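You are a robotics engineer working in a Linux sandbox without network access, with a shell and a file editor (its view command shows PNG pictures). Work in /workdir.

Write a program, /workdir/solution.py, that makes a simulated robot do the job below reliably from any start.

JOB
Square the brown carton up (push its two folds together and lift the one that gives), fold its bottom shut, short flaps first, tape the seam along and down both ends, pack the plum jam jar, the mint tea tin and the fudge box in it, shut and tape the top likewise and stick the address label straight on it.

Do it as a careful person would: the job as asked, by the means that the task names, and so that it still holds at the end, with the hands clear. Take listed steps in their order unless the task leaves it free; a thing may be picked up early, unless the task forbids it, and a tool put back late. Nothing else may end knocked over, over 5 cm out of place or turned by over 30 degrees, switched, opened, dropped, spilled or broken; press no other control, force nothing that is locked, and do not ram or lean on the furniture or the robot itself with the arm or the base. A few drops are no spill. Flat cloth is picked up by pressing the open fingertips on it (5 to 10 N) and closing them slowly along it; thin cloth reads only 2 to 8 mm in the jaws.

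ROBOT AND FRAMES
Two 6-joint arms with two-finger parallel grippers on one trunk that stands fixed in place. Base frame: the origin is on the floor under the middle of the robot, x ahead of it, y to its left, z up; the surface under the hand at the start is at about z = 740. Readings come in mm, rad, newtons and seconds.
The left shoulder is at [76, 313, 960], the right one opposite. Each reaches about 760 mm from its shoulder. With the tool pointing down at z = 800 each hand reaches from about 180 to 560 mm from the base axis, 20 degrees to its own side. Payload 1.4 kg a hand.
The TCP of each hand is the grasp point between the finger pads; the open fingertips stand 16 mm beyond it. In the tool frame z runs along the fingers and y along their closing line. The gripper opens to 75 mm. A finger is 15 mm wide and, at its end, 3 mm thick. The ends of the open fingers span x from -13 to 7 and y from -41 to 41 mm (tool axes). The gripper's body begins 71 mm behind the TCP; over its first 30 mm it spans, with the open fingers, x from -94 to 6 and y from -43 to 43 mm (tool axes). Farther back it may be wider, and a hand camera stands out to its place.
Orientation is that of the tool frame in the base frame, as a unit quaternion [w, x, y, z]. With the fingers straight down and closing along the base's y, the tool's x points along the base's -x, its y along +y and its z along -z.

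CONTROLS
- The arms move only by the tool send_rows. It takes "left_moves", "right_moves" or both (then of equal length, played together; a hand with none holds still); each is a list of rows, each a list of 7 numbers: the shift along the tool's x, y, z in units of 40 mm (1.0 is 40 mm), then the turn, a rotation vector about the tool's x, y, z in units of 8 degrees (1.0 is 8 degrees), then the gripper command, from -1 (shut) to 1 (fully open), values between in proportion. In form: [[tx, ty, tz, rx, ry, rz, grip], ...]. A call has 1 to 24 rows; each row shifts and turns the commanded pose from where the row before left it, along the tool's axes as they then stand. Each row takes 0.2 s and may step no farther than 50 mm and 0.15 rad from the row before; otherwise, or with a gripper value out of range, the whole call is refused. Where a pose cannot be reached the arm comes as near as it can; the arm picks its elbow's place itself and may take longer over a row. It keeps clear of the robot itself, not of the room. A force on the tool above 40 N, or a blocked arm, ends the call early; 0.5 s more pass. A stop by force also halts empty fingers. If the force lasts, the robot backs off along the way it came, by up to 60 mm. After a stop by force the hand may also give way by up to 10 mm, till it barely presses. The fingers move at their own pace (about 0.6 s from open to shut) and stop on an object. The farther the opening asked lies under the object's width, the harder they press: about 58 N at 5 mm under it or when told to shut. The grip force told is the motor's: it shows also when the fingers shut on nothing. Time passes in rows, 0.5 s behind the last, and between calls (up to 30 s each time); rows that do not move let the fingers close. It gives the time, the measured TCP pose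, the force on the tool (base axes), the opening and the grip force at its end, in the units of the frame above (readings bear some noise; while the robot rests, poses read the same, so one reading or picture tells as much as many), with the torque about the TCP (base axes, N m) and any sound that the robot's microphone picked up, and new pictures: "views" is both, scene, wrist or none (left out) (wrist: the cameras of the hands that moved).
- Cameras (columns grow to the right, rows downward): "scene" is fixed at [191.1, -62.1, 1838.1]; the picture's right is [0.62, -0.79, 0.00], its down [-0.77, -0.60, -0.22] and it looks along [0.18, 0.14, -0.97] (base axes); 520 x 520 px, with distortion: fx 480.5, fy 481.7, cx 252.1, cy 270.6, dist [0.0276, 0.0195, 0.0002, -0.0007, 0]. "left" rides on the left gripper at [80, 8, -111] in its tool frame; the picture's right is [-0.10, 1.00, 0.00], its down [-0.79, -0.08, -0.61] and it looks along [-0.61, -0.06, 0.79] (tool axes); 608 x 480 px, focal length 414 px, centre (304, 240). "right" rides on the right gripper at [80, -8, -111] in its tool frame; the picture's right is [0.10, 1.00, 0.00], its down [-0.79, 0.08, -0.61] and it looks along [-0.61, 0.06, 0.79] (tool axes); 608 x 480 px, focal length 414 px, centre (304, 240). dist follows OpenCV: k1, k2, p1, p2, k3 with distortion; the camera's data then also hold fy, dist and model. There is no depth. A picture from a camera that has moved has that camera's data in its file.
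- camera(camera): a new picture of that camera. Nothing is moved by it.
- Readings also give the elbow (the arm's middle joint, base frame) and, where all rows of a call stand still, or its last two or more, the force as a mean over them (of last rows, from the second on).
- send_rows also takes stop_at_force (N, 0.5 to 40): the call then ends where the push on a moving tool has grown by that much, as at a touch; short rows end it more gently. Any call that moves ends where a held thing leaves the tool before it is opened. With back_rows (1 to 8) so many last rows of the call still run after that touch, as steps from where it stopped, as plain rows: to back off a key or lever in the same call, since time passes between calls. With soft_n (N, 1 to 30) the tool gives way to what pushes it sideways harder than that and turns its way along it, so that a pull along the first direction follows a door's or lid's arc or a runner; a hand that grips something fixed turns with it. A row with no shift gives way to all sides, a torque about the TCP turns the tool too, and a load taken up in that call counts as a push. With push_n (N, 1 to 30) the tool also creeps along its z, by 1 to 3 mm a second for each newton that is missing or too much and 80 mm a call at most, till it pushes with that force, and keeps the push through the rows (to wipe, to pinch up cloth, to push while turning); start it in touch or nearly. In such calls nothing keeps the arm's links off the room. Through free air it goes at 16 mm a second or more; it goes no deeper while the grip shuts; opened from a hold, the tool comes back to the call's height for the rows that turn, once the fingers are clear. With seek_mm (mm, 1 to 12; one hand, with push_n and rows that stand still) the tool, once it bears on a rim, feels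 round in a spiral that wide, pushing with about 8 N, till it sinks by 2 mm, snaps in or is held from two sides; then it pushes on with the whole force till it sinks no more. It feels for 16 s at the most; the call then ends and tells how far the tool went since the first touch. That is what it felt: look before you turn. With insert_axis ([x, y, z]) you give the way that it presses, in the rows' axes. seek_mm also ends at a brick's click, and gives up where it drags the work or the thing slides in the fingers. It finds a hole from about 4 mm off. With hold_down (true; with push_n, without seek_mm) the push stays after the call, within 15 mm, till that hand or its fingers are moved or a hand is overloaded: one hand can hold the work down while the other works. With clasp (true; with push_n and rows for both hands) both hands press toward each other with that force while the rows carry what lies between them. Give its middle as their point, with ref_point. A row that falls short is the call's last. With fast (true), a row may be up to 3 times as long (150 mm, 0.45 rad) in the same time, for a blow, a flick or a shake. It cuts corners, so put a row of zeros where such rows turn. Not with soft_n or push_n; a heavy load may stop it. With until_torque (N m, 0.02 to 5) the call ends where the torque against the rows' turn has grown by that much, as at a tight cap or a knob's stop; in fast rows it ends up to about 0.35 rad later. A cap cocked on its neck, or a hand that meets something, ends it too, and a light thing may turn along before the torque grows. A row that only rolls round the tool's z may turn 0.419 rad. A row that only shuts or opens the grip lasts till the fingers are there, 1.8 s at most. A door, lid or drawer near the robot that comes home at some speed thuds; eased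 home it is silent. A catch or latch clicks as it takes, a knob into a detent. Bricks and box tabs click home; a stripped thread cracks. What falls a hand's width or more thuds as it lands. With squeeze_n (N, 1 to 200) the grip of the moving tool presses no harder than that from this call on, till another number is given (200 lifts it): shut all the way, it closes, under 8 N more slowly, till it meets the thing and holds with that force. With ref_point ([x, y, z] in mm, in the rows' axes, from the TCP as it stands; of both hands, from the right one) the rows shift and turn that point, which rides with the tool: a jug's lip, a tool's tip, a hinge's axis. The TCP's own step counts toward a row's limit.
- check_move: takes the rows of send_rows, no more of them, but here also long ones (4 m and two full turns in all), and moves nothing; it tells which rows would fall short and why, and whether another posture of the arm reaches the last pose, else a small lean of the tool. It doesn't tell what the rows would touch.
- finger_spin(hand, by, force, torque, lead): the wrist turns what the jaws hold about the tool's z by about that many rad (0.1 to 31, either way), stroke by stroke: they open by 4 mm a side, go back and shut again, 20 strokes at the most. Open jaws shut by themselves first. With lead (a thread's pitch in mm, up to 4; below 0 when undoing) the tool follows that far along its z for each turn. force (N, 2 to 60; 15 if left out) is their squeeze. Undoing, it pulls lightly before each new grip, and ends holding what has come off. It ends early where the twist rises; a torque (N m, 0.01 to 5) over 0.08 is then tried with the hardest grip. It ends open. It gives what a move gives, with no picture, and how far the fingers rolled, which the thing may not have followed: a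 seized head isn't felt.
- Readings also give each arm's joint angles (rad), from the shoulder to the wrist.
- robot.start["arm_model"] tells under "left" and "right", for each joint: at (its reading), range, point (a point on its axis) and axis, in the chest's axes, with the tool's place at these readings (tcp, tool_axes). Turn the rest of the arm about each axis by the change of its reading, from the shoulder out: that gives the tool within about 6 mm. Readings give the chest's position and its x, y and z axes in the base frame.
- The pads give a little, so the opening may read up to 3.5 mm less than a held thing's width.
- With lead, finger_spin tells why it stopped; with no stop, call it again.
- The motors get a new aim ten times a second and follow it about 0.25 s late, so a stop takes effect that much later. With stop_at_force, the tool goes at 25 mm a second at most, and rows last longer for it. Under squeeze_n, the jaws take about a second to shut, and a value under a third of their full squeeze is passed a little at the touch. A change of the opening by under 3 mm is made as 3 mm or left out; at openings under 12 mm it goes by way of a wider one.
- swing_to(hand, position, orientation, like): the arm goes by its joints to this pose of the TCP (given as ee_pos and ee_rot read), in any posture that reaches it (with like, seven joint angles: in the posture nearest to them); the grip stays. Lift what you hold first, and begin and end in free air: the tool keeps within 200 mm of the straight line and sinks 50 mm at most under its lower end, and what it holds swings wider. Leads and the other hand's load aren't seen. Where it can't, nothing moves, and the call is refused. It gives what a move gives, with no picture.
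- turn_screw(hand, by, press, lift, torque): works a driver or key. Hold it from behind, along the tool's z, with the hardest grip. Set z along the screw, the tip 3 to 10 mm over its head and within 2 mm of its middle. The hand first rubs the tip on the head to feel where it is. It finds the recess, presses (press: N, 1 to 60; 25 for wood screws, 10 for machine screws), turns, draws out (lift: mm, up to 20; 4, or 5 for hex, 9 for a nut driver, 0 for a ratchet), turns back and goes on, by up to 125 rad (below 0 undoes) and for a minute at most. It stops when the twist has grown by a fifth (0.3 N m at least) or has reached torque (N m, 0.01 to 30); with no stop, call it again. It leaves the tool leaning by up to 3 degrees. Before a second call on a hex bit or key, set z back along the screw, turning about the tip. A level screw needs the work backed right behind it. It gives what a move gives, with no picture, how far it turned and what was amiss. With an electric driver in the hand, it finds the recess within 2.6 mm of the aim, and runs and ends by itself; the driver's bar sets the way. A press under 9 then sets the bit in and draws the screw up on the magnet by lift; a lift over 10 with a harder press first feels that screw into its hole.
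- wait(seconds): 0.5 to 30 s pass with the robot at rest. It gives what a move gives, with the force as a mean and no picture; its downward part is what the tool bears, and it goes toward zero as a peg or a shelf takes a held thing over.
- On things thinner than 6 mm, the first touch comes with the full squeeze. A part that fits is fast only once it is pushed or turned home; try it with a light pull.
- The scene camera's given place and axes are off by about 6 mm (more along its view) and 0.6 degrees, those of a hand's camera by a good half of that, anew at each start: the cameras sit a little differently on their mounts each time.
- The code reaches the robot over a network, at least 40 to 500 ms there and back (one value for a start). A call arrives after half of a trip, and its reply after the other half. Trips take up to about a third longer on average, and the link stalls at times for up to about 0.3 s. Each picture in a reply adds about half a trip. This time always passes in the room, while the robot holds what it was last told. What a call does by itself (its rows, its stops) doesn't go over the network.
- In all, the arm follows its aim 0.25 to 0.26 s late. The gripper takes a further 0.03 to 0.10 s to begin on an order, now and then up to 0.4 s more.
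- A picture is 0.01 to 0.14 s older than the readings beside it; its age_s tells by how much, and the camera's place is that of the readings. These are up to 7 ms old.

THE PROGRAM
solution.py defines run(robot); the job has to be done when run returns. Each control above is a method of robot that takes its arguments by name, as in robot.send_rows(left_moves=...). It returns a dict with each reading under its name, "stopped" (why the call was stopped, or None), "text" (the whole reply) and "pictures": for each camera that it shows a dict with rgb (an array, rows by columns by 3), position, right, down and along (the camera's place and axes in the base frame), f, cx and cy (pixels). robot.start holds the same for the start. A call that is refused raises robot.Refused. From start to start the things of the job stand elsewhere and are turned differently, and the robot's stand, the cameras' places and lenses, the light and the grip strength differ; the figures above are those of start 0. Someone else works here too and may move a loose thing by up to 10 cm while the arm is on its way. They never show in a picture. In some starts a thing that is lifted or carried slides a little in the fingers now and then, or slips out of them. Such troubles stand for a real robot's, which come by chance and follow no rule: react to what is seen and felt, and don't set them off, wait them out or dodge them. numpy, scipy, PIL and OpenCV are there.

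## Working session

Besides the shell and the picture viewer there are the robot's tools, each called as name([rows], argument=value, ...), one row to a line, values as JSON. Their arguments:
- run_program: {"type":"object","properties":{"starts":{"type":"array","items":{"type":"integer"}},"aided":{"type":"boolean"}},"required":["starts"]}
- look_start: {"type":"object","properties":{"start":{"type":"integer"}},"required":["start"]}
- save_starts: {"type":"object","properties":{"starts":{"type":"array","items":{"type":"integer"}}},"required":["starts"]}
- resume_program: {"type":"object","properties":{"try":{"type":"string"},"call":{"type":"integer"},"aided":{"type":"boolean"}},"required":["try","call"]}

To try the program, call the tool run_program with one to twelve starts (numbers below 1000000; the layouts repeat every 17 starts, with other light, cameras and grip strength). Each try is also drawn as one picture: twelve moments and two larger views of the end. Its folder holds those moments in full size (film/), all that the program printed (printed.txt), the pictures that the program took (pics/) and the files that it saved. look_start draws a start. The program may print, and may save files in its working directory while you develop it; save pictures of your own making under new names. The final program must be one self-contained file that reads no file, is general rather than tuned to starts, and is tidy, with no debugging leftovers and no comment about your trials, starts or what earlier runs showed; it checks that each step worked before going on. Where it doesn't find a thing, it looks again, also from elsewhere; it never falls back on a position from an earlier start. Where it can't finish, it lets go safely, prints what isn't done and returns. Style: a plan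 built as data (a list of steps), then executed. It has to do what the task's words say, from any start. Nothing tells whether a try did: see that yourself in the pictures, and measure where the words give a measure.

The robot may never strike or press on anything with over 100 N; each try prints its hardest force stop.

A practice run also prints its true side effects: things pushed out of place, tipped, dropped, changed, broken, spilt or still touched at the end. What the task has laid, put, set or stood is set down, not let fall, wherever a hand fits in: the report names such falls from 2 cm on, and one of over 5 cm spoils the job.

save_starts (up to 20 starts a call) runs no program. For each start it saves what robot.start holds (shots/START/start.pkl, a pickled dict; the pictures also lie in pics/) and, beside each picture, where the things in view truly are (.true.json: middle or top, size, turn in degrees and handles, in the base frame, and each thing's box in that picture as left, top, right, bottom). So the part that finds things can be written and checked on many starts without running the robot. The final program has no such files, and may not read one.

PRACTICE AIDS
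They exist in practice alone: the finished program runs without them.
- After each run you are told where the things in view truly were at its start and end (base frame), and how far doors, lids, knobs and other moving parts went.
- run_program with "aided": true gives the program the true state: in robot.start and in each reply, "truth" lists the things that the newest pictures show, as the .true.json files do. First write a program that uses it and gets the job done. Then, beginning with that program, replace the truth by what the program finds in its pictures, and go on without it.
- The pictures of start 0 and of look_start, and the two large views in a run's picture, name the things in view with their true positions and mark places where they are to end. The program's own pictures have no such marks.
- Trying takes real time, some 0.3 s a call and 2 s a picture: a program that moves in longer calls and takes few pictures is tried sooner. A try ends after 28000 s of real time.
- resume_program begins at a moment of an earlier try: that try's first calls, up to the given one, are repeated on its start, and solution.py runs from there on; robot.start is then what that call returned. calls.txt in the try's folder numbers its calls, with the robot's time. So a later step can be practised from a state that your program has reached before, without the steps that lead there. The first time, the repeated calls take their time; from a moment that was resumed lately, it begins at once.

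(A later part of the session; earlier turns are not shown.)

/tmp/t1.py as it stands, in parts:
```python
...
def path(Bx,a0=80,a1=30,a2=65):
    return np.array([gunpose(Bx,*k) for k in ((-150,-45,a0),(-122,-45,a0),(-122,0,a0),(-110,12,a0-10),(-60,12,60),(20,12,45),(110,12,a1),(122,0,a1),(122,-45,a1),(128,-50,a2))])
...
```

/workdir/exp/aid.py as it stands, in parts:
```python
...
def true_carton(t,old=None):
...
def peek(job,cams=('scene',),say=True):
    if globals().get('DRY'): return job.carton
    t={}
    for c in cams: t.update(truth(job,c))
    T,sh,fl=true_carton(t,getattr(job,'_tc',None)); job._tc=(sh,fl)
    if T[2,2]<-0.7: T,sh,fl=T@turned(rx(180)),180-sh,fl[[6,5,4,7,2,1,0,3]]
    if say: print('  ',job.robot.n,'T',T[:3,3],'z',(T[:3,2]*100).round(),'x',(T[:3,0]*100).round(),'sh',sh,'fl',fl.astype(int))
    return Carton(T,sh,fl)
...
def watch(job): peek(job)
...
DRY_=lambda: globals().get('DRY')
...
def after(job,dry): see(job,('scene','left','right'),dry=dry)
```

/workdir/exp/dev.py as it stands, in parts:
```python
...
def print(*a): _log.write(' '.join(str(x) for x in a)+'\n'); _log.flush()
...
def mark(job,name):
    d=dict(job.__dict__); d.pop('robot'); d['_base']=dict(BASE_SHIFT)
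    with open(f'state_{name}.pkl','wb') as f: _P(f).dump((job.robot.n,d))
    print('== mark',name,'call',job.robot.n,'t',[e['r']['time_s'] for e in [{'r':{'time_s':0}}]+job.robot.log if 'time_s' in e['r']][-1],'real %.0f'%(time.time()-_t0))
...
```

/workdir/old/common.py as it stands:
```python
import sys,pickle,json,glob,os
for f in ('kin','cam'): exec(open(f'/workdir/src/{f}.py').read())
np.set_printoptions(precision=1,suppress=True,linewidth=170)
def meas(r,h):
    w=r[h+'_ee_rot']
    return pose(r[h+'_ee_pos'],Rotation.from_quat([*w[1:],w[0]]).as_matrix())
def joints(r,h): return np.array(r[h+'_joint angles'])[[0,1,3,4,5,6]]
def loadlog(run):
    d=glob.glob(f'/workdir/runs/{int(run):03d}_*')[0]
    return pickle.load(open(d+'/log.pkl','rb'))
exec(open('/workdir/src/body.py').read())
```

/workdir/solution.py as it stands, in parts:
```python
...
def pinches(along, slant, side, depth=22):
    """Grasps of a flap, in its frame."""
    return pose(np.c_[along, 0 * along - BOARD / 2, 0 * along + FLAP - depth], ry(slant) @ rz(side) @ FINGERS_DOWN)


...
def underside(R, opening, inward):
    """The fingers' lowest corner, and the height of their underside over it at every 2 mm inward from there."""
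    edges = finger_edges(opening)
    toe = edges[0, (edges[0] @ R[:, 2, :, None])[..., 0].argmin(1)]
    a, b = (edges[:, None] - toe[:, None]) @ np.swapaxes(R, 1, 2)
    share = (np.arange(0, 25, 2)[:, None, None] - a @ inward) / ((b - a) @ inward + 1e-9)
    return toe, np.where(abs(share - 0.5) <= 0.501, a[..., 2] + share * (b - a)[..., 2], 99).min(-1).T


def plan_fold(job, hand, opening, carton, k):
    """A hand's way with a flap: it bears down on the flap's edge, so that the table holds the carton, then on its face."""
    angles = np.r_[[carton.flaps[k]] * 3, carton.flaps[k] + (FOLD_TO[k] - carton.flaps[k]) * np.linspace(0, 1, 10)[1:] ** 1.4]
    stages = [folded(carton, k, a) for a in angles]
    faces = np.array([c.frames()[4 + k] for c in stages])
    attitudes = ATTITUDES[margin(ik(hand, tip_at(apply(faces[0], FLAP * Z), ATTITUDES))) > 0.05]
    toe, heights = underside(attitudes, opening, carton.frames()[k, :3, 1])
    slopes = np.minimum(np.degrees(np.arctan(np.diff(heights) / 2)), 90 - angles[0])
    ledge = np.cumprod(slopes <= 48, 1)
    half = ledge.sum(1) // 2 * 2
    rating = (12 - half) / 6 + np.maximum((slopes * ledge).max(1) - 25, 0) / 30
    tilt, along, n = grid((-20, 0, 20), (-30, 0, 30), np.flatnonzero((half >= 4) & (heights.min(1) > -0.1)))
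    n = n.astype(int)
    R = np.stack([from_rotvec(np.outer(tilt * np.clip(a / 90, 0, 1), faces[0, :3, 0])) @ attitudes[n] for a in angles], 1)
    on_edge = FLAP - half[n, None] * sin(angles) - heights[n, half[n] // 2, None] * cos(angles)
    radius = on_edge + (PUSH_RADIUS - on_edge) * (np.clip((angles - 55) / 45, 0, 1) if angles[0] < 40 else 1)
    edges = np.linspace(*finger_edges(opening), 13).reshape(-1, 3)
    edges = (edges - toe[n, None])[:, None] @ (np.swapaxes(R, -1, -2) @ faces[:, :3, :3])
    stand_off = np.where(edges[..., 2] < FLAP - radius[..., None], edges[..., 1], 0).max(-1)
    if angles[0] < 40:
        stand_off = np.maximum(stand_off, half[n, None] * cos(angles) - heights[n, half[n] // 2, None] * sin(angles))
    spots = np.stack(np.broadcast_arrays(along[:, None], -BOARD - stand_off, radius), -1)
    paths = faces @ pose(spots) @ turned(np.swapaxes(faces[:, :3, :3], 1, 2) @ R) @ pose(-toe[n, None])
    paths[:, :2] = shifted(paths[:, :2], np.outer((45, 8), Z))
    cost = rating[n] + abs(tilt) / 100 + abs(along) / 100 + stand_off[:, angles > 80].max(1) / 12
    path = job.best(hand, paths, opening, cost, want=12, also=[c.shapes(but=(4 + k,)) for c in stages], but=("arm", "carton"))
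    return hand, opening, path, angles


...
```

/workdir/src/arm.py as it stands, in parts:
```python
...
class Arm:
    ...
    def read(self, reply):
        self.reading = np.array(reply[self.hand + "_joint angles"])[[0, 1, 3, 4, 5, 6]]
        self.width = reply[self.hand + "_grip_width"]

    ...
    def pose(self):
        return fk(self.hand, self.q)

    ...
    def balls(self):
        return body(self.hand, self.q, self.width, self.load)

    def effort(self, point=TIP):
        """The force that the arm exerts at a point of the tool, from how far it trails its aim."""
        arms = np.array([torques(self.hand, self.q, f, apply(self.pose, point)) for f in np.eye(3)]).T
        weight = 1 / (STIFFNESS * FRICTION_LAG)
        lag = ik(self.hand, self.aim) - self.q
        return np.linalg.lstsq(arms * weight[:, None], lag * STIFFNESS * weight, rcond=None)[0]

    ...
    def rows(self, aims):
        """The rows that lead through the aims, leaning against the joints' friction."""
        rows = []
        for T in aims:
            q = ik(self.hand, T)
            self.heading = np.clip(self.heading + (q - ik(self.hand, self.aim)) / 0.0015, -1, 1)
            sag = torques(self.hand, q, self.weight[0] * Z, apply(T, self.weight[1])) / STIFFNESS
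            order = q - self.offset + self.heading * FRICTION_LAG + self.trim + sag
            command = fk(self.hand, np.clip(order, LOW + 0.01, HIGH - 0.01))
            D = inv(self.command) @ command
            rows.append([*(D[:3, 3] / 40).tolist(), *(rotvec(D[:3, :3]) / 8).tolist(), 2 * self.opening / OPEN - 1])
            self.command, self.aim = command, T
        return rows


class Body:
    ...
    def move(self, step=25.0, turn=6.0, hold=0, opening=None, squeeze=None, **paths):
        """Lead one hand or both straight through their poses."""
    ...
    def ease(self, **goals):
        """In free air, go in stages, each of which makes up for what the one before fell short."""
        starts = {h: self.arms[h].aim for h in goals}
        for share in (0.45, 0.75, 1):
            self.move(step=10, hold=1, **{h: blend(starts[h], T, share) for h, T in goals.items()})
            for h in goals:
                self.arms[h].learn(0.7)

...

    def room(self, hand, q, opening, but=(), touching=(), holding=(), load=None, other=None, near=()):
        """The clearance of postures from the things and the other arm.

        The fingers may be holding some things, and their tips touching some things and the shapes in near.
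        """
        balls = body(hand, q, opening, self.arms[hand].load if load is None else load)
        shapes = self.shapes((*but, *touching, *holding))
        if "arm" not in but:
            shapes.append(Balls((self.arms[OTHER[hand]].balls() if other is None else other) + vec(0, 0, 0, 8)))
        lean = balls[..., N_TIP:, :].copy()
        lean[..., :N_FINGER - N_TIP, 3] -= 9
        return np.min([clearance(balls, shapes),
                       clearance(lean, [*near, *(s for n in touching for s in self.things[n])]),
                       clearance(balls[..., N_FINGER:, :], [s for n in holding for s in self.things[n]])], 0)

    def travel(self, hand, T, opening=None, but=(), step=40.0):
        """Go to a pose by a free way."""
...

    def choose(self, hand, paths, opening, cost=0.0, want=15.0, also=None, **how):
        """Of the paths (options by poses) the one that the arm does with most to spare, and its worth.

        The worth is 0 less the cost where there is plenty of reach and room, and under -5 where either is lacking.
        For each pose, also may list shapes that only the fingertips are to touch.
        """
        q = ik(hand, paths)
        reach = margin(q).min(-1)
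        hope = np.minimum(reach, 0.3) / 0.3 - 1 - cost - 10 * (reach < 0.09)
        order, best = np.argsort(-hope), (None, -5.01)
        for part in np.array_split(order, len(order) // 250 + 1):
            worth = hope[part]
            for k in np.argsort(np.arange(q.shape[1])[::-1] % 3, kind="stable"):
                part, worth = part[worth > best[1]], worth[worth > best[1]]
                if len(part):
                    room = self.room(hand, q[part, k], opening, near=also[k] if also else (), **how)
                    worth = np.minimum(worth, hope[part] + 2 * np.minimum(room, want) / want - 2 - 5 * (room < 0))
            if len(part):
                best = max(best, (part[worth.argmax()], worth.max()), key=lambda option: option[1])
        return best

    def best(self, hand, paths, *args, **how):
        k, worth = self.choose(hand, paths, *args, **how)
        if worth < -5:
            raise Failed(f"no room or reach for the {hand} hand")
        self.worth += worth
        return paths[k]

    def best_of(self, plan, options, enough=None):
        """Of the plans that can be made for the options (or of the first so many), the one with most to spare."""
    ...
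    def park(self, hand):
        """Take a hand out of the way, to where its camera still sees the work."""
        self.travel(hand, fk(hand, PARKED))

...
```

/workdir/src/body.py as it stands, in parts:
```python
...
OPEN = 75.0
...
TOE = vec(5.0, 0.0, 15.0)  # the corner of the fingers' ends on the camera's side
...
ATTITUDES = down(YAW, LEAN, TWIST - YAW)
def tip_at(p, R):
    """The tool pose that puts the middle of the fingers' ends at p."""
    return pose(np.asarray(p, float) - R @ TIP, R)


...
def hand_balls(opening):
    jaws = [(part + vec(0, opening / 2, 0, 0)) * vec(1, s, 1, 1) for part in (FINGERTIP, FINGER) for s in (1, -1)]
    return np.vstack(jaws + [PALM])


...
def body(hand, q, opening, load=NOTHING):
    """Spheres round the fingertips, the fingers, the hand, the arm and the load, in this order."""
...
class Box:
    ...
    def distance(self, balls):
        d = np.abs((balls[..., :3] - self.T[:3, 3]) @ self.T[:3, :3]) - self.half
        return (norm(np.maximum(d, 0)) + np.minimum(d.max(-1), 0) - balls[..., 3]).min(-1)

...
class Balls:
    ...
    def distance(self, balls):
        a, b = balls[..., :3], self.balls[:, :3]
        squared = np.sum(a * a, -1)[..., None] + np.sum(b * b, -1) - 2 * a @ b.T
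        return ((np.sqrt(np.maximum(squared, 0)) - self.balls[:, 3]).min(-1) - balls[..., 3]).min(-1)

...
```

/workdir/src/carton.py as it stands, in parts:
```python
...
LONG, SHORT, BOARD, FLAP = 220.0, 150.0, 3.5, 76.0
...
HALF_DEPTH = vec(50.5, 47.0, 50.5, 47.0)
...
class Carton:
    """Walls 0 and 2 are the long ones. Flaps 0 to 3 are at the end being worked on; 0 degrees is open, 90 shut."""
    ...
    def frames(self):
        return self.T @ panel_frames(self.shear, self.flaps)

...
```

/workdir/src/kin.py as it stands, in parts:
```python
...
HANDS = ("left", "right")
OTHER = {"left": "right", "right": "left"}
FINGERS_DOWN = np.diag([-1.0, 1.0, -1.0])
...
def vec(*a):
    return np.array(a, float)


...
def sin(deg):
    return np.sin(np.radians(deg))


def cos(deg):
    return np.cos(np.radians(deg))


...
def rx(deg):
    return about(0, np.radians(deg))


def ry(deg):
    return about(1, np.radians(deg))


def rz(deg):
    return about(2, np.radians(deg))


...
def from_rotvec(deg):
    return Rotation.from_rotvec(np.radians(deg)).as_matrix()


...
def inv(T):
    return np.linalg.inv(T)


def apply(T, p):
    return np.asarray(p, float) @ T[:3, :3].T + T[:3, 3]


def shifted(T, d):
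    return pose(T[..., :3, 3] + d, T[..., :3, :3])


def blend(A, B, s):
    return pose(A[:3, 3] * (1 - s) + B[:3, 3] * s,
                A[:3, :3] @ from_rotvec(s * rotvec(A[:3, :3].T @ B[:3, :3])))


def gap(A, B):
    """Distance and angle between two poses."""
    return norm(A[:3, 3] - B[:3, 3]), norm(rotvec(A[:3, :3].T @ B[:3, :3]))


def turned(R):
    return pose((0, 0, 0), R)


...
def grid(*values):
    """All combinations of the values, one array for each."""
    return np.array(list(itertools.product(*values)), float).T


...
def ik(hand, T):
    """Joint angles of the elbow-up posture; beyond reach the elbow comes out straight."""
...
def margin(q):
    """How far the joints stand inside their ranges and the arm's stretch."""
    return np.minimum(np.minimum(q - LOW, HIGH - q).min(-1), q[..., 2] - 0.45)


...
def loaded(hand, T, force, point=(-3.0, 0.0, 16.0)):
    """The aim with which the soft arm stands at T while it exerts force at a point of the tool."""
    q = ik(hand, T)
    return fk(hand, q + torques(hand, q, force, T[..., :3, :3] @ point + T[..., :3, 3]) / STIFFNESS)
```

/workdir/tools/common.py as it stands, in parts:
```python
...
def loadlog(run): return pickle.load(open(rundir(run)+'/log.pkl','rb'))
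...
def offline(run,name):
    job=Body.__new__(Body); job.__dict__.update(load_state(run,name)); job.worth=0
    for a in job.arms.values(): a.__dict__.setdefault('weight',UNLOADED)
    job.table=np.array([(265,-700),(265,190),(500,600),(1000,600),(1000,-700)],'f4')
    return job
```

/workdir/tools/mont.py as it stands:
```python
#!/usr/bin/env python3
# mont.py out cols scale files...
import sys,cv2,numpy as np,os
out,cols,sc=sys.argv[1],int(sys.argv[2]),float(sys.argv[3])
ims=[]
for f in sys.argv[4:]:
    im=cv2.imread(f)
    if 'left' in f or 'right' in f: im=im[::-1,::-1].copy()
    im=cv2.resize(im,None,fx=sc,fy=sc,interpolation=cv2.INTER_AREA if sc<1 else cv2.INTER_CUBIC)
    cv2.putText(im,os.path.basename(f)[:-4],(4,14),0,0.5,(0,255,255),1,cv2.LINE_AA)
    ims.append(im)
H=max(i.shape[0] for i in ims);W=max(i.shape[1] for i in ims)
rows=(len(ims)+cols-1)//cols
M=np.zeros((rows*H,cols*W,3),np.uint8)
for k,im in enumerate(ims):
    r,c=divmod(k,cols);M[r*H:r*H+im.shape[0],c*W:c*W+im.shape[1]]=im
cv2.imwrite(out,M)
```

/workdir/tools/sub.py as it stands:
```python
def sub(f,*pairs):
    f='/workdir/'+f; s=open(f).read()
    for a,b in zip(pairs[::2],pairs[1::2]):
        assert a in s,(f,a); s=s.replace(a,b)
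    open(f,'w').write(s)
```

```bash
cd /workdir && cat tools/sub.py && python3 - <<'E'
import re
s=open('src/arm.py').read()
s=s.replace("""load=None, other=None, near=()):
        \"\"\"The clearance of postures from the things and the other arm.
""","""load=None, other=None, near=(), avoid=()):
        \"\"\"The clearance of postures from the things, the other arm and the shapes to avoid.
""")
s=s.replace("shapes = self.shapes((*but, *touching, *holding))\n","shapes = [*self.shapes((*but, *touching, *holding)), *avoid]\n")
s=s.replace("want=15.0, also=None, **how):","want=15.0, also=None, avoid=None, **how):")
s=s.replace("For each pose, also may list shapes that only the fingertips are to touch.","For each pose, also may list shapes that only the fingertips are to touch, and avoid those that nothing is to.")
s=s.replace("near=also[k] if also else (), **how)","near=also[k] if also else (), avoid=avoid[k] if avoid else (), **how)")
open('src/arm.py','w').write(s)
E
cat > src/flaps.py <<'E'

# ---------------------------------------------------------------- folding the flaps

CREASE_TORQUE = vec(340, 240, 340, 240)  # N mm
FOLD_TO = vec(90, 100, 90, 100)
PUSH_RADIUS = 54.0
CATCH_ANGLE = 48.0  # from here on a long flap keeps the short ones down


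def folded(carton, angles):
    """The carton with flaps at these angles; a short flap wedges it square as it goes in."""
    flaps = carton.flaps.copy()
    flaps[list(angles)] = list(angles.values())
    slack = np.clip((80 - flaps[[1, 3]].max()) / max(80 - carton.flaps[[1, 3]].max(), 1), 0.3, 1)
    return Carton(carton.T, 90 + (carton.shear - 90) * slack, flaps)


def pinches(along, slant, side, depth=22):
    """Grasps of a flap, in its frame."""
    return pose(np.c_[along, 0 * along - BOARD / 2, 0 * along + FLAP - depth], ry(slant) @ rz(side) @ FINGERS_DOWN)


def finger_edges(opening):
    """Both ends of each edge of the fingers' front parts, one finger after the other."""
    end = np.array([(6.5, 0, 15.5), (6.5, 3, 15.5), (-5.5, 3, 15.5), (-5.5, 0, 15.5)]) + opening / 2 * Y
    root = np.array([(6.5, 0, -40), (6.5, 20, -40), (-57, 20, -40), (-57, 0, -40)]) + opening / 2 * Y
    edges = np.array([np.vstack([end, end]), np.vstack([np.roll(end, 1, 0), root])])
    return np.hstack([edges, edges * vec(1, -1, 1)])


def underside(R, opening, inward):
    """The fingers' lowest corner, and the height of their underside over it at every 2 mm inward from there."""
    edges = finger_edges(opening)
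    toe = edges[0, (edges[0] @ R[:, 2, :, None])[..., 0].argmin(1)]
    a, b = (edges[:, None] - toe[:, None]) @ np.swapaxes(R, 1, 2)
    share = (np.arange(0, 25, 2)[:, None, None] - a @ inward) / ((b - a) @ inward + 1e-9)
    return toe, np.where(abs(share - 0.5) <= 0.501, a[..., 2] + share * (b - a)[..., 2], 99).min(-1).T


def plan_fold(job, hand, opening, carton, k, others=None):
    """A hand's way with a flap: it bears down on the flap's edge, so that the table holds the carton, then on its face."""
    start = carton.flaps[k]
    angles = np.r_[start, start, start + (FOLD_TO[k] - start) * np.linspace(0, 1, 9) ** 1.3]
    stages = [folded(carton, {k: a}) for a in angles]
    faces = np.array([c.frames()[4 + k] for c in stages])
    attitudes = ATTITUDES[margin(ik(hand, tip_at(apply(faces[0], FLAP * Z), ATTITUDES))) > 0]
    toe, heights = underside(attitudes, opening, carton.frames()[k, :3, 1])
    slopes = np.minimum(np.degrees(np.arctan(np.diff(heights) / 2)), 90 - start)
    ledge = np.cumprod(slopes <= 48, 1)
    half = ledge.sum(1) // 2 * 2
    rating = (12 - half) / 6 + np.maximum((slopes * ledge).max(1) - 25, 0) / 30
    places = (-30, 0, 30) if others is None else (-85, -55, 0, 55, 85)
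    tilt, along, n = grid((-20, 0, 20), places, np.flatnonzero((half >= 6) & (heights.min(1) > -0.1)))
    n = n.astype(int)
    R = np.stack([from_rotvec(np.outer(tilt * np.clip(a / 90, 0, 1), faces[0, :3, 0])) @ attitudes[n] for a in angles], 1)
    over, under = half[n, None], heights[n, half[n] // 2, None]
    on_face = np.clip((angles - 50) / 35, 0, 1) if start < 40 else np.ones(len(angles))
    radius = (FLAP - over * sin(angles) - under * cos(angles)) * (1 - on_face) + PUSH_RADIUS * on_face
    edges = np.linspace(*finger_edges(opening), 9).reshape(-1, 3)
    edges = (edges - toe[n, None])[:, None] @ (np.swapaxes(R, -1, -2) @ faces[:, :3, :3])
    stand_off = np.maximum(np.where(edges[..., 2] < FLAP - radius[..., None], edges[..., 1], 0).max(-1),
                           (over * cos(angles) - under * sin(angles)) * (1 - on_face))
    spots = np.stack(np.broadcast_arrays(along[:, None], -BOARD - stand_off, radius), -1)
    paths = faces @ pose(spots) @ turned(np.swapaxes(faces[:, :3, :3], 1, 2) @ R) @ pose(-toe[n, None])
    paths[:, :2] = shifted(paths[:, :2], np.outer((40, 8), Z))
    cost = rating[n] + abs(tilt) / 100 + abs(along) / 150 + stand_off[:, angles > 80].max(1) / 12
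    avoid = [c.shapes(but=(4 + k,) if k % 2 else (4, 5, 6, 7) if a > 60 else (4 + k, 5, 7)) for c, a in zip(stages, angles)]
    for shapes, a in zip(avoid, angles):
        shapes += [Balls(others + vec(0, 0, 0, 3))] if others is not None and a < CATCH_ANGLE + 8 else []
    return hand, opening, job.best(hand, paths, opening, cost, want=10, avoid=avoid, but=("arm", "carton")), angles


def plan_span(job, hand, carton, k, low):
    """The open hand's way to hold both short flaps down, with room for long flap k to come over them.

    It is tilted to span the gap: one finger's back bears on the edge of flap low, the other's tip on the other flap.
    """
    frame, away = carton.frames()[low], carton.frames()[k, :3, 1]
    tilt, lean, twist = grid(range(14, 37, 2), range(-10, 51, 10), (*range(60, 121, 15), *range(-120, -59, 15)))
    R = from_rotvec(np.outer(lean, np.cross(Z, away))) @ frame[:3, :3] @ rx(tilt) @ rz(twist + 90) @ FINGERS_DOWN
    edges = np.einsum("nij,ekj->neki", R, finger_edges(OPEN))
    lower = edges[:, 0, 0, 2] < edges[:, 0, 8, 2]
    first, second = edges[:, :, :8], edges[:, :, 8:]
    back, tip = np.where(lower[:, None, None, None], [first, second], [second, first])
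    rows = np.arange(len(R))
    toe = tip[rows, 0, tip[:, 0, :, 2].argmin(1)]
    rising = back[:, 1, 4:] - back[:, 0, 4:]
    level = back[:, 0, 4:] + rising * ((toe[:, 2:] - back[:, 0, 4:, 2]) / rising[..., 2])[..., None]
    outer = (level @ frame[:3, 1]).argmin(1)
    contact, rising = level[rows, outer], rising[rows, outer]
    span, slope = (toe - contact) @ frame[:3, 1], np.degrees(np.arctan2(rising[:, 2], -rising @ frame[:3, 1]))
    aside, n = grid((0, 15, 30), np.flatnonzero((abs(span - 108) < 7) & (slope < 54)))
    n = n.astype(int)
    angles = np.r_[[carton.flaps[low]] * 2, np.linspace(carton.flaps[low], 95, 4)]
    arc = np.array([apply(frame @ pose(HALF_DEPTH[low] * Z, rx(-a)), (0, -BOARD, FLAP)) for a in angles])
    across = aside - (toe - contact)[n] @ away / 2
    paths = pose(arc + np.outer((85, 10, 0, 0, 0, 0), Z) + (across[:, None] * away - contact[n])[:, None], R[n, None])
    cost = abs(span[n] - 108) / 14 + np.maximum(slope[n] - 45, 0) / 15 + abs(lean[n] - 30) / 100 + abs((toe - contact)[n] @ away) / 100
    shapes = carton.shapes(but=(5, 7)) + [folded(carton, {k: a}).shapes()[4 + k] for a in (CATCH_ANGLE / 2, CATCH_ANGLE + 4)]
    return job.best(hand, paths, OPEN, cost, want=10, avoid=[shapes] * 6, but=("arm", "carton"))


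def plan_first_long_flap(job, carton):
    def plan(hand, k, low):
        hold = plan_span(job, OTHER[hand], carton, k, low)
        others = body(OTHER[hand], ik(OTHER[hand], hold[[0, 2, 5]]), OPEN).reshape(-1, 4)
        return k, hold, job.best_of(lambda opening: plan_fold(job, hand, opening, carton, k, others), zip((0, 30)))

    return job.best_of(plan, itertools.product(HANDS, (0, 2), (1, 3)))


def press_flap(job, k, hand, opening, path, angles, pause=None):
    """Follow a fold's way and come back up; pause is called when the flap has come to CATCH_ANGLE."""
    job.travel(hand, path[0], opening)
    job.ease(**{hand: path[1]})
    inward = job.carton.frames()[k, :3, 1]
    slant = np.interp(angles, (0, 20, 60, 100), (0, 10, 10, -5))
    sizes = CREASE_TORQUE[k] / FLAP / sin(np.maximum(angles + slant, 35))
    pressing = np.array([loaded(hand, T, f * (sin(s) * inward - cos(s) * Z)) for T, f, s in zip(path, sizes, slant)])
    middle = np.abs(angles - CATCH_ANGLE).argmin() + 1
    job.move(step=5, hold=1, **{hand: pressing[[2, *range(2, middle)]]})
    job.watch()
    if pause:
        pause()
    job.move(step=6, hold=1, **{hand: pressing[max(middle, 2):]})
    job.watch()
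    back = path[2:][angles[2:] > 50][::-1]
    job.move(step=14, **{hand: [*back, shifted(back[-1], 60 * Z)]})


def fold_flap(job, k):
    fold = job.best_of(lambda *how: plan_fold(job, *how, job.carton, k), itertools.product(HANDS, (0, 30)))
    job.park(OTHER[fold[0]])
    press_flap(job, k, *fold)


def fold_first_long_flap(job):
    """The short flaps spring half open, so one hand holds them down until a long one has come over them."""
    k, hold, fold = plan_first_long_flap(job, job.carton)
    holder = OTHER[fold[0]]

    def let_go():
        job.move(step=14, **{holder: hold[::-1]})
        job.things["carton"] += folded(job.carton, {k: CATCH_ANGLE}).shapes()[4 + k:5 + k]
        job.park(holder)

    job.park(fold[0])
    job.travel(holder, hold[0], OPEN)
    job.ease(**{holder: hold[1]})
    job.move(step=7, hold=1, **{holder: [*hold[2:-1], loaded(holder, hold[-1], -4.5 * Z)]})
    job.watch()
    press_flap(job, k, *fold, let_go)
    return k
E
cat > /tmp/t.py <<'E'
exec(open('/workdir/tools/common.py').read())
job=offline(36,'up'); c=folded(job.carton,{1:55,3:55})
for hand,k,low in itertools.product(HANDS,(0,2),(1,3)):
    job.worth=0; t=time.time(); H=OTHER[hand]
    try: hold=plan_span(job,H,c,k,low)
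    except Failed as e: print(hand,k,low,'hold',e); continue
    print('P',hand,k,low,'hold %.2f'%job.worth,'z',(hold[-1,:3,2]@c.T[:3,:3]*100).round(),'x',(hold[-1,:3,0]@c.T[:3,:3]*100).round(),apply(inv(c.T),hold[-1,:3,3]).round())
    others=body(H,ik(H,hold[[0,2,5]]),OPEN).reshape(-1,4)
    for o in (0,30):
        job.worth=0; t=time.time()
        try: _,_,P,A=plan_fold(job,hand,o,c,k,others)
        except Failed as e: print('    ',o,e,'%.1fs'%(time.time()-t)); continue
        print('    ',o,'%.2f %.1fs'%(job.worth,time.time()-t),'z',(P[2,:3,2]@c.T[:3,:3]*100).round(),'x',(P[2,:3,0]@c.T[:3,:3]*100).round(),apply(inv(c.T),P[2,:3,3]).round())
E
python3 /tmp/t.py
```

```text
def sub(f,*pairs):
    f='/workdir/'+f; s=open(f).read()
    for a,b in zip(pairs[::2],pairs[1::2]):
        assert a in s,(f,a); s=s.replace(a,b)
    open(f,'w').write(s)
left 0 1 hold no room or reach for the right hand
left 0 3 hold no room or reach for the right hand
left 2 1 hold no room or reach for the right hand
left 2 3 hold no room or reach for the right hand
right 0 1 hold no room or reach for the left hand
right 0 3 hold no room or reach for the left hand
right 2 1 hold no room or reach for the left hand
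right 2 3 hold no room or reach for the left hand
```

```bash
cd /workdir && cat > /tmp/t.py <<'E'
exec(open('/workdir/tools/common.py').read())
job=offline(36,'up'); c=folded(job.carton,{1:55,3:55})
def best(hand,paths,opening,cost,want,avoid,but):
    q=ik(hand,paths); m=margin(q).min(1); ok=m>0.09
    print(hand,len(paths),ok.sum(),end=' ')
    if not ok.any(): print(); return
    B=body(hand,q[ok],opening); D=np.array([s.distance(B) for s in avoid[0]]) # shape, option, pose
    r=D.min((0,2)); 
    for i in np.argsort(-r)[:2]:
        T=paths[ok][i,-1]; s=D[:,i].min(1).argmin(); p=D[s,i].argmin(); b=np.argmin(avoid[0][s].distance(B[i,p][:,None]))
        print('| room %.1f shape %d pose %d ball'%(r[i],s,p),hand_balls(75)[min(b,54)],'z',(T[:3,2]@c.T[:3,:3]*100).round(),'x',(T[:3,0]@c.T[:3,:3]*100).round(),apply(inv(c.T),T[:3,3]).round(),'m %.2f'%m[ok][i])
job.best=best
for H,k,low in itertools.product(HANDS,(0,2),(1,3)):
    print(k,low,end=' '); plan_span(job,H,c,k,low)
E
python3 /tmp/t.py
```

```text
0 1 left 483 0 
0 3 left 474 372 | room -0.9 shape 5 pose 5 ball [ -9.  31. -72.  15.] z [ 41. -60. -69.] x [  4.  77. -64.] [27. 20. 46.] m 0.32
| room -4.1 shape 11 pose 5 ball [-60.  -49.5 -54.   13. ] z [ 44. -59. -68.] x [  4.  77. -64.] [31. 19. 45.] m 0.41
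2 1 left 471 0 
2 3 left 477 380 | room -1.2 shape 11 pose 5 ball [-86.   49.5 -54.   13. ] z [ 34.  59. -73.] x [ 20. -80. -56.] [ 28. -22.  44.] m 0.19
| room -3.5 shape 11 pose 4 ball [-50.   47.5 -37.   10. ] z [ 34.  71. -61.] x [ 20. -69. -69.] [34. -4. 44.] m 0.24
0 1 right 483 0 
0 3 right 474 0 
2 1 right 471 73 | room -0.8 shape 4 pose 3 ball [ -9. -31. -72.  15.] z [-24.  49. -84.] x [-52. -79. -32.] [-29. -21.  42.] m 0.29
| room -0.9 shape 11 pose 5 ball [-50.   47.5 -37.   10. ] z [-28.  49. -83.] x [-52. -80. -30.] [-32. -21.  41.] m 0.28
2 3 right 477 114 | room -1.2 shape 11 pose 5 ball [-86.   49.5 -54.   13. ] z [ 34.  59. -73.] x [ 20. -80. -56.] [ 28. -22.  44.] m 0.80
| room -2.8 shape 4 pose 4 ball [ -9.  31. -72.  15.] z [ 31.  46. -83.] x [ 44. -84. -31.] [ 30. -28.  41.] m 0.53
```

```bash
cd /workdir && python3 - <<'E'
exec(open('tools/sub.py').read())
sub('src/flaps.py','CATCH_ANGLE = 48.0','CATCH_ANGLE = 41.0',
"    shapes = carton.shapes(but=(5, 7)) + [folded(carton, {k: a}).shapes()[4 + k] for a in (CATCH_ANGLE / 2, CATCH_ANGLE + 4)]\n",
"    shapes = folded(carton, {k: CATCH_ANGLE, 2 - k: -4}).shapes(but=(5, 7)) + carton.shapes()[4 + k:5 + k]\n",
"range(14, 37, 2), range(-10, 51, 10), (*range(60, 121, 15), *range(-120, -59, 15)))","range(14, 37, 2), range(0, 51, 5), (*range(-30, 31, 10), *range(150, 211, 10)))",
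"rz(twist + 90)","rz(twist)","grid((0, 15, 30), np","grid((-8, 0, 8, 16, 24, 32), np")
E
cat > /tmp/t2.py <<'E'
exec(open('/workdir/tools/common.py').read())
job=offline(36,'up'); c=folded(job.carton,{1:55,3:55})
for hand,k,low in itertools.product(HANDS,(0,2),(1,3)):
    job.worth=0; t=time.time(); H=OTHER[hand]
    try: hold=plan_span(job,H,c,k,low)
    except Failed as e: print(hand,k,low,'hold',e); continue
    print('P',hand,k,low,'hold %.2f %.1fs'%(job.worth,time.time()-t),'z',(hold[-1,:3,2]@c.T[:3,:3]*100).round(),'x',(hold[-1,:3,0]@c.T[:3,:3]*100).round(),apply(inv(c.T),hold[-1,:3,3]).round())
    others=body(H,ik(H,hold[[0,2,5]]),OPEN).reshape(-1,4)
    for o in (0,30):
        job.worth=0; t=time.time()
        try: _,_,P,A=plan_fold(job,hand,o,c,k,others)
        except Failed as e: print('    ',o,e,'%.1fs'%(time.time()-t)); continue
        print('    ',o,'%.2f %.1fs'%(job.worth,time.time()-t),'z',(P[2,:3,2]@c.T[:3,:3]*100).round(),'x',(P[2,:3,0]@c.T[:3,:3]*100).round(),apply(inv(c.T),P[2,:3,3]).round())
E
python3 /tmp/t2.py
```

```text
left 0 1 hold no room or reach for the right hand
left 0 3 hold no room or reach for the right hand
P left 2 1 hold -2.35 0.1s z [-34.  48. -81.] x [-50. -82. -27.] [-39. -23.  39.]
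     0 -0.57 0.5s z [ 61.  72. -34.] x [-15. -32. -94.] [-88.  83. 134.]
     30 -0.57 0.3s z [ 63.  75. -17.] x [-31.   4. -95.] [-103.   93.  139.]
P left 2 3 hold -1.77 0.1s z [ 34.  38. -86.] x [ 43. -87. -22.] [ 33. -30.  41.]
     0 -1.22 0.6s z [ 77.  54. -34.] x [ 51. -84. -16.] [-96.  91. 134.]
     30 -1.82 0.7s z [ 85. -40. -34.] x [ 21.  86. -47.] [-88. 100. 142.]
right 0 1 hold no room or reach for the left hand
P right 0 3 hold -2.38 0.2s z [ 41. -40. -82.] x [ 35.  90. -27.] [35. 34. 39.]
     0 -1.12 0.2s z [ 81.  29. -50.] x [ 38. -92.   8.] [-97. -99. 133.]
     30 -1.70 0.2s z [-22.  60. -77.] x [ 34. -69. -64.] [100. -94. 138.]
right 2 1 hold no room or reach for the left hand
P right 2 3 hold -2.47 0.2s z [ 37.  70. -61.] x [ 12. -69. -72.] [31. -9. 45.]
     0 -0.57 0.5s z [-56.  81. -17.] x [ -4. -24. -97.] [ 95.  81. 134.]
     30 -0.57 0.3s z [-32.  88. -34.] x [ 20. -29. -94.] [108.  88. 135.]
```

```bash
cd /workdir && cat > exp/t2.py <<'E'
RESUME=('36','up')
def main(job):
    for k in (3,1):
        print('flap',k)
        fold_flap(job,k); after(job,folded(job.carton,{k:55})); mark(job,f'flap{k}')
        if not DRY_() and job.carton.flaps[k]<40: return
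    k=fold_first_long_flap(job); after(job,folded(job.carton,{k:50,1:87,3:87})); mark(job,'long1')
    if job.carton.flaps[k]<30: return
    fold_flap(job,2-k); after(job,job.carton); mark(job,'long2')
E
tools/b exp/t2.py 10
```

```text
resume 036_start10 call 139
row too long 1.0694653273851507 1.1158569679638286
```

resume_program(try="036_start10", call=139, aided=true)

```text
start 10: the program ran to its end; ended at 305 s after 13 calls; force stops 0; side effects: none; picture: runs/041_start10/film.png
truly, at the start (base frame, mm): brown carton middle [449.0, 54.0, 742.0], turned -93.0 degrees; plum jam jar middle [568.0, 406.0, 778.0], turned -66.0 degrees; brown carton inside top [404.0, 57.0, 818.0], turned -93.0 degrees; mint tea tin middle [611.0, 310.0, 779.0], turned -66.0 degrees; fudge box middle [513.0, 320.0, 764.0], turned -64.0 degrees; address label middle [485.0, -311.0, 815.0], turned -96.0 degrees; brown carton back bottom flap middle [352.0, -91.0, 751.0], turned to 0.0 degrees (shut 90.0, open 0.0); brown carton back wall middle [441.0, -95.0, 751.0], turned to 178.0 degrees (shut 90.0, open 0.0); brown carton front bottom flap middle [360.0, 59.0, 742.0], turned to 0.0 degrees (shut 90.0, open 0.0); brown carton left bottom flap middle [366.0, 94.0, 748.0], turned to 0.0 degrees (shut 90.0, open 0.0); brown carton left wall middle [451.0, 89.0, 748.0], turned to 2.0 degrees (shut 90.0, open 0.0); brown carton back top flap middle [530.0, -100.0, 751.0], turned to 0.0 degrees (shut 90.0, open 0.0); brown carton front top flap middle [538.0, 50.0, 742.0], turned to 0.0 degrees (shut 90.0, open 0.0); brown carton left top flap middle [536.0, 85.0, 748.0], turned to 0.0 degrees (shut 90.0, open 0.0); label feeder middle [511.0, -314.0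, 777.0], turned -96.0 degrees
truly, at the end (base frame, mm): brown carton middle [424.0, -55.0, 866.0], turned -33.0 degrees; plum jam jar middle [568.0, 406.0, 778.0], turned -66.0 degrees; brown carton inside top [466.0, 9.0, 911.0], turned -33.0 degrees; mint tea tin middle [611.0, 310.0, 779.0], turned -66.0 degrees; fudge box middle [513.0, 320.0, 764.0], turned -64.0 degrees; address label middle [485.0, -311.0, 815.0], turned -96.0 degrees; brown carton left bottom flap middle [394.0, 55.0, 945.0], turned to 32.9 degrees (shut 90.0, open 0.0); brown carton back bottom flap middle [518.0, 68.0, 955.0], turned to -2.3 degrees (shut 90.0, open 0.0); brown carton front bottom flap middle [423.0, -56.0, 955.0], turned to -1.5 degrees (shut 90.0, open 0.0); brown carton left wall middle [377.0, 68.0, 866.0], turned to 85.8 degrees (shut 90.0, open 0.0); brown carton back wall middle [517.0, 67.0, 866.0], turned to 94.2 degrees (shut 90.0, open 0.0); brown carton right bottom flap middle [563.0, -56.0, 951.0], turned to -0.0 degrees (shut 90.0, open 0.0); brown carton left top flap middle [378.0, 67.0, 782.0], turned to 1.3 degrees (shut 90.0, open 0.0); brown carton right wall middle [564.0, -56.0, 866.0], turned to 85.8 degrees (shut 90.0, open 0.0); brown carton back top flap middle [517.0, 66.0, 778.0], turned to 1.3 degrees (shut 90.0, open 0.0); brown carton front top flap middle [423.0, -55.0, 778.0], turned to -0.4 degrees (shut 90.0, open 0.0)
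truly, parts that move: brown carton back bottom flap turns from 90 (shut) to 0 (open) degrees: 0 at the start, -2.3 to 0 on the way, -2.3 at the end; brown carton back wall turns from 90 (shut) to 0 (open) degrees: 178 at the start, 93.4 to 178 on the way, 94.2 at the end; brown carton front bottom flap turns from 90 (shut) to 0 (open) degrees: 0 at the start, -1.6 to 0.2 on the way, -1.5 at the end; brown carton left bottom flap turns from 90 (shut) to 0 (open) degrees: 0 at the start, 0 to 65.6 on the way, 32.9 at the end; brown carton left wall turns from 90 (shut) to 0 (open) degrees: 2 at the start, 2 to 86.6 on the way, 85.8 at the end; brown carton back top flap turns from 90 (shut) to 0 (open) degrees: 0 at the start, 0 to 3.2 on the way, 1.3 at the end; brown carton front top flap turns from 90 (shut) to 0 (open) degrees: 0 at the start, -1.5 to 2 on the way, -0.4 at the end; brown carton left top flap turns from 90 (shut) to 0 (open) degrees: 0 at the start, 0 to 1.4 on the way, 1.3 at the end
```

```bash
cd /workdir && cat $(tools/last)/out.txt; grep -v travel $(tools/last)/trace.txt | cut -c1-90
```

```text
flap 3
   146 T [443.9  28.9 866.3] z [  0.  -0. 100.] x [ 83. -56.  -0.] sh 85.4 fl [ 0  0 -2 28  0  0  1  1]
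   148 T [457.   21.9 866.3] z [  0.  -0. 100.] x [ 82. -57.  -0.] sh 86.6 fl [-1  0 -2 65 -1  0  3  1]
   152 T [470.3   5.9 866.4] z [ -0.   0. 100.] x [ 83. -55.   0.] sh 85.8 fl [-1  0 -2 32  0  0  1  1]
== mark flap3 call 152 t 304.6 real 30
142 press_flap:1414 t291 r [ 333.1 124.4 1017.9] F[ 0.1 -0.1 0.3] w30
143 press_flap:1414 t292 r [ 331.9 123.2 1009.3] F[-0.1 -0.4 0.2] w30
144 press_flap:1414 t293 r [ 332.3 123.7 1002.8] F[-0. -0.1 -0. ] w30
145 press_flap:1420 t298 r [367.8 92.7 988.5] F[ 0.9 0.6 -6.5] w30
147 press_flap:1424 t301 r [382.5 90.6 941.8] F[ 0.8 1.3 -7.8] w30
149 press_flap:1427 t305 r [ 379.3 84.4 1027.8] F[-0. 0.3 -0.6] w30
```

```bash
cd /workdir && python3 - <<'E'
exec(open('tools/sub.py').read())
sub('src/arm.py',"""            D = inv(self.command) @ command
""","""            command = blend(self.command, command, 1 / max(*(gap(self.command, command) / vec(49, 8.5)), 1))
            D = inv(self.command) @ command
""")
E
cat > tools/rel.py <<'E'
# rel.py run0 state run hand k opening calls... : finger corners in the flap's frame
exec(open('/workdir/tools/common.py').read())
exec(open('/workdir/exp/aid.py').read().split('def peek')[0])
r0,st,run,h,k,o,*ns=sys.argv[1:]; k=int(k)
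job=offline(r0,st); L=loadlog(run); old=job._tc
for e in L:
    r=e['r']
    if 'left_joint angles' in r:
        for a in job.arms.values(): a.read(r)
    if str(e['n']) in ns:
        T,sh,fl=true_carton({x['name']:x for x in r['truth']},old); old=(sh,fl); c=Carton(T,sh,fl)
        if T[2,2]<-0.7: c=Carton(T@turned(rx(180)),180-sh,fl[[6,5,4,7,2,1,0,3]])
        a=job.arms[h]; P=apply(a.pose,finger_edges(float(o))[0,[1,2,9,10]])
        print(e['n'],c.flaps[k],apply(inv(c.frames()[4+k]),P).round().ravel(),'z',(a.pose[:3,2]@c.frames()[k,:3,:3]*100).round(),'x',(a.pose[:3,0]@c.frames()[k,:3,:3]*100).round(),'near',[(i,round(float(s.distance(a.balls())))) for i,s in enumerate(c.shapes()[:8]) if s.distance(a.balls())<8])
E
python3 tools/rel.py 36 up 41 right 3 30 146 148; python3 tools/mont.py /tmp/m.png 3 0.9 $(ls runs/041*/pics/*scene.png | head -3)
```

```text
146 28.2 [-25. -36.  76. -30. -25.  79.   5. -20.  64.   0.  -9.  68.] z [-40. -33. -85.] x [ 37. -91.  18.] near [(7, 0)]
148 65.6 [-29. -33.  18. -33. -27.  27.   1. -13.  18.  -4.  -6.  27.] z [-43. -35. -83.] x [ 38. -91.  19.] near [(7, -1)]
```

View /tmp/m.png

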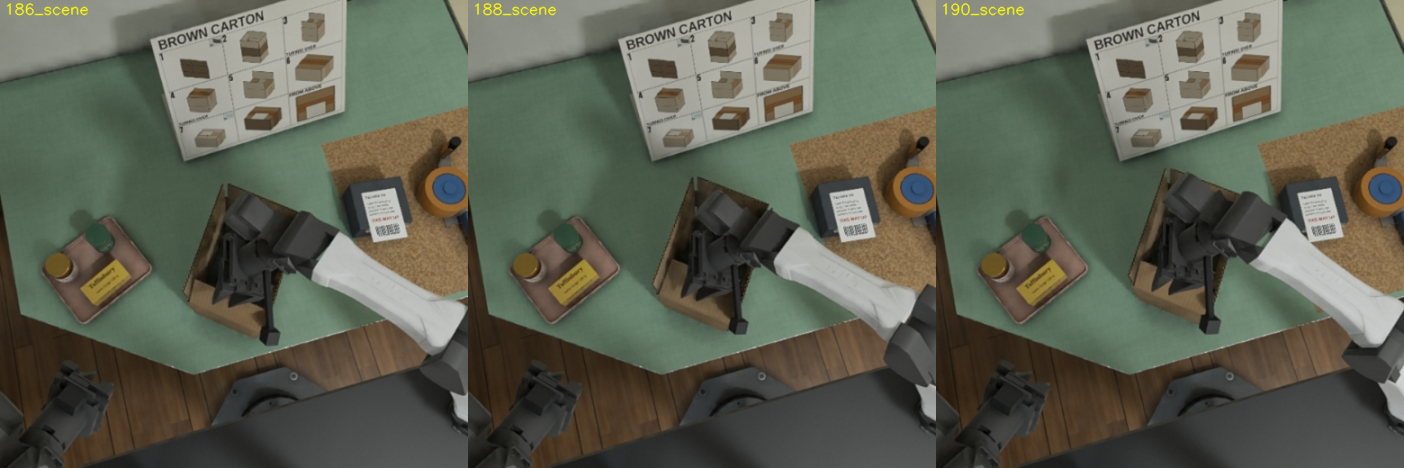

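```bash
cd /workdir && cat >> exp/aid.py <<'E'
def relshow(job,hand,k,opening):
    if DRY_(): return
    c=peek(job,say=False); a=job.arms[hand]; E=apply(a.pose,finger_edges(opening)[0]); W=c.frames()[k]
    P=apply(inv(c.frames()[4+k]),E); toe=P[E[:,2].argmin()]
    print('   fl %.0f sh %.1f box'%(c.flaps[k],c.shear),apply(inv(job.carton.frames()[k]),W[:3,3])[:2],'toe',toe[1:],'F',a.effort(TOE)@W[:3,:3],'tilt %.1f'%np.degrees(np.arccos(c.T[2,2])),'legs',c.flaps[[4,6]])
E
cat > exp/t3.py <<'E'
RESUME=('36','up')
def main(job):
    for k,h in ((3,'right'),(1,'left')):
        hand,opening,path,angles=plan_fold(job,h,30,job.carton,k)
        job.park(OTHER[hand]); job.travel(hand, path[0], opening); job.ease(**{hand: path[1]})
        inward = job.carton.frames()[k, :3, 1]
        print(underside(path[2:3,:3,:3],opening,inward)[1],path[2,:3,2]@job.carton.frames()[k,:3,:3]*100)
        N=np.interp(angles,(0,25,60,100),(8.5,8.5,5,4))
        for T,n,a in list(zip(path,N,angles))[2:]:
            job.move(step=5,hold=1,**{hand:loaded(hand,T,-n*Z)}); print('a %.0f N %.1f'%(a,n)); relshow(job,hand,k,opening)
        back = path[2:][angles[2:] > 50][::-1]
        job.move(step=14, **{hand: [*back, shifted(back[-1], 60 * Z)]}); after(job,job.carton); mark(job,f'flap{k}')
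E
tools/b exp/t3.py 10
```

```text
resume 036_start10 call 139
```

resume_program(try="036_start10", call=139, aided=true)

```text
start 10: the program ran to its end; ended at 328 s after 33 calls; force stops 0; side effects: none; picture: runs/042_start10/film.png
truly, at the start (base frame, mm): brown carton middle [449.0, 54.0, 742.0], turned -93.0 degrees; plum jam jar middle [568.0, 406.0, 778.0], turned -66.0 degrees; brown carton inside top [404.0, 57.0, 818.0], turned -93.0 degrees; mint tea tin middle [611.0, 310.0, 779.0], turned -66.0 degrees; fudge box middle [513.0, 320.0, 764.0], turned -64.0 degrees; address label middle [485.0, -311.0, 815.0], turned -96.0 degrees; brown carton back bottom flap middle [352.0, -91.0, 751.0], turned to 0.0 degrees (shut 90.0, open 0.0); brown carton back wall middle [441.0, -95.0, 751.0], turned to 178.0 degrees (shut 90.0, open 0.0); brown carton front bottom flap middle [360.0, 59.0, 742.0], turned to 0.0 degrees (shut 90.0, open 0.0); brown carton left bottom flap middle [366.0, 94.0, 748.0], turned to 0.0 degrees (shut 90.0, open 0.0); brown carton left wall middle [451.0, 89.0, 748.0], turned to 2.0 degrees (shut 90.0, open 0.0); brown carton back top flap middle [530.0, -100.0, 751.0], turned to 0.0 degrees (shut 90.0, open 0.0); brown carton front top flap middle [538.0, 50.0, 742.0], turned to 0.0 degrees (shut 90.0, open 0.0); brown carton left top flap middle [536.0, 85.0, 748.0], turned to 0.0 degrees (shut 90.0, open 0.0); label feeder middle [511.0, -314.0, 777.0], turned -96.0 degrees
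truly, at the end (base frame, mm): brown carton middle [403.0, -40.0, 866.0], turned -36.0 degrees; plum jam jar middle [568.0, 406.0, 778.0], turned -66.0 degrees; brown carton inside top [449.0, 22.0, 911.0], turned -36.0 degrees; mint tea tin middle [611.0, 310.0, 779.0], turned -66.0 degrees; fudge box middle [513.0, 320.0, 764.0], turned -64.0 degrees; address label middle [485.0, -311.0, 815.0], turned -96.0 degrees; brown carton right bottom flap middle [542.0, -47.0, 951.0], turned to -0.7 degrees (shut 90.0, open 0.0); brown carton back bottom flap middle [501.0, 81.0, 955.0], turned to -2.3 degrees (shut 90.0, open 0.0); brown carton right wall middle [541.0, -46.0, 866.0], turned to 87.3 degrees (shut 90.0, open 0.0); brown carton front bottom flap middle [402.0, -40.0, 955.0], turned to -1.5 degrees (shut 90.0, open 0.0); brown carton back wall middle [500.0, 80.0, 866.0], turned to 92.7 degrees (shut 90.0, open 0.0); brown carton left bottom flap middle [383.0, 69.0, 939.0], turned to 47.4 degrees (shut 90.0, open 0.0); brown carton right top flap middle [541.0, -46.0, 782.0], turned to -0.0 degrees (shut 90.0, open 0.0); brown carton back top flap middle [499.0, 79.0, 778.0], turned to 1.3 degrees (shut 90.0, open 0.0); brown carton left wall middle [362.0, 87.0, 866.0], turned to 87.3 degrees (shut 90.0, open 0.0); brown carton front top flap middle [403.0, -40.0, 778.0], turned to -0.1 degrees (shut 90.0, open 0.0)
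truly, parts that move: brown carton back bottom flap turns from 90 (shut) to 0 (open) degrees: 0 at the start, -2.3 to 0 on the way, -2.3 at the end; brown carton back wall turns from 90 (shut) to 0 (open) degrees: 178 at the start, 92.5 to 178 on the way, 92.7 at the end; brown carton front bottom flap turns from 90 (shut) to 0 (open) degrees: 0 at the start, -3.9 to 0.2 on the way, -1.5 at the end; brown carton left bottom flap turns from 90 (shut) to 0 (open) degrees: 0 at the start, 0 to 93.6 on the way, 47.4 at the end; brown carton left wall turns from 90 (shut) to 0 (open) degrees: 2 at the start, 2 to 87.5 on the way, 87.3 at the end; brown carton back top flap turns from 90 (shut) to 0 (open) degrees: 0 at the start, 0 to 1.3 on the way, 1.3 at the end; brown carton front top flap turns from 90 (shut) to 0 (open) degrees: 0 at the start, -0.1 to 2 on the way, -0.1 at the end; brown carton left top flap turns from 90 (shut) to 0 (open) degrees: 0 at the start, 0 to 1.4 on the way, 1.3 at the end
```

```bash
cd /workdir && cat $(tools/last)/out.txt | sed -z 's/\n   fl/ fl/g'
```

```text
[[ 0.   0.9  1.8  2.7  3.6  4.5  5.4  6.3  7.2  8.1  9.   9.9 10.8]] [-36.9 -33.6 -86.6]
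a 1 N 8.5 fl 1 sh 82.6 box [-0.6 -0.5] toe [-14.5  72.3] F [-0.4 -0.4 -8.1] tilt 0.0 legs [1.6 0.4]
a 8 N 8.5 fl 4 sh 82.6 box [-0.5 -0.5] toe [-11.6  71.8] F [-0.5 -0.1 -8.2] tilt 0.0 legs [1.6 0.4]
a 17 N 8.5 fl 11 sh 82.6 box [-0.6 -0.4] toe [-11.   70.5] F [-0.5  0.6 -7.8] tilt 0.1 legs [1.6 0.4]
a 29 N 8.1 fl 23 sh 82.6 box [-0.7 -0.6] toe [-10.   68.4] F [-0.7  0.4 -8. ] tilt 0.1 legs [1.3 0.7]
a 41 N 6.9 fl 41 sh 82.6 box [-1.6 -0.4] toe [-8.2 66.1] F [-0.8 -0.8 -7.7] tilt 0.1 legs [0.8 1.2]
a 55 N 5.5 fl 53 sh 84.1 box [-3.1 -0.5] toe [-5.6 64. ] F [-0.4 -0.4 -5.8] tilt 0.0 legs [0.4 1.3]
a 69 N 4.8 fl 60 sh 86.2 box [-3. 14.] toe [-5.7 43.1] F [-0.4  0.4 -5.2] tilt 0.1 legs [0.3 1.2]
a 84 N 4.4 fl 75 sh 87.0 box [-3.7 14.1] toe [-5.8 36.3] F [-0.1  0.4 -6.2] tilt 0.0 legs [0.  1.3]
a 100 N 4.0 fl 94 sh 87.5 box [-4.  13.9] toe [-4.7 35.1] F [-0.7 -0.  -6.2] tilt 0.0 legs [-0.1  1.3]
   166 T [451.   20.6 866.4] z [ -0.  -0. 100.] x [ 81. -59.   0.] sh 87.3 fl [-1  0 -2 47  0  0  1  1]
== mark flap3 call 166 t 310.7 real 43
[[-0.   0.5  1.   1.5  2.   2.5  3.   3.5  3.9  4.4  4.9  5.4  5.9]] [-31.  -80.9 -50. ]
  STOP 172 stopped in row 23 (left hand): the arm was blocked (hand on something outside); the commanded pose is now the measured one
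Traceback (most recent call last):
  File "solution.py", line 1517, in run
    try: main(job)
         ~~~~^^^^^
  File "solution.py", line 1598, in main
    job.move(step=5,hold=1,**{hand:loaded(hand,T,-n*Z)}); print('a %.0f N %.1f'%(a,n)); relshow(job,hand,k,opening)
    ~~~~~~~~^^^^^^^^^^^^^^^^^^^^^^^^^^^^^^^^^^^^^^^^^^^^
  File "solution.py", line 560, in move
    raise Failed(reply["stopped"] or "the arm fell short of its way")
<run_path>.Failed: stopped in row 23 (left hand): the arm was blocked (hand on something outside); the commanded pose is now the measured one
```

```bash
cd /workdir && tail -7 $(tools/last)/trace.txt; python3 tools/mont.py /tmp/m.png 3 0.9 $(ls runs/042*/film/*.png | tail -3)
```

```text
163 main:1600 t311 r [ 380.6 84.3 1028.9] F[-0.1 0.6 -1. ] w30
167 travel:620 t315 r [ 317.1 -310.6 1032.3] F[ 0.7 0.7 -1.4] w30
168 travel:620 t319 l [ 577.9 -35.2 1041. ] F[ 0.6 -0.6 -0.3] w30
169 main:1593 t321 l [ 577.8 -37.2 1028.2] F[ 0.4 -0.3 -0.2] w30
170 main:1593 t322 l [ 577. -37.1 1018. ] F[-0.3 0.1 0.1] w30
171 main:1593 t323 l [ 575.4 -38. 1010.1] F[-0.4 0.3 0.1] w30
172 main:1598 t328 l [ 578. -39.4 1006.6] F[-1.5 1.2 -8.4] w30
```

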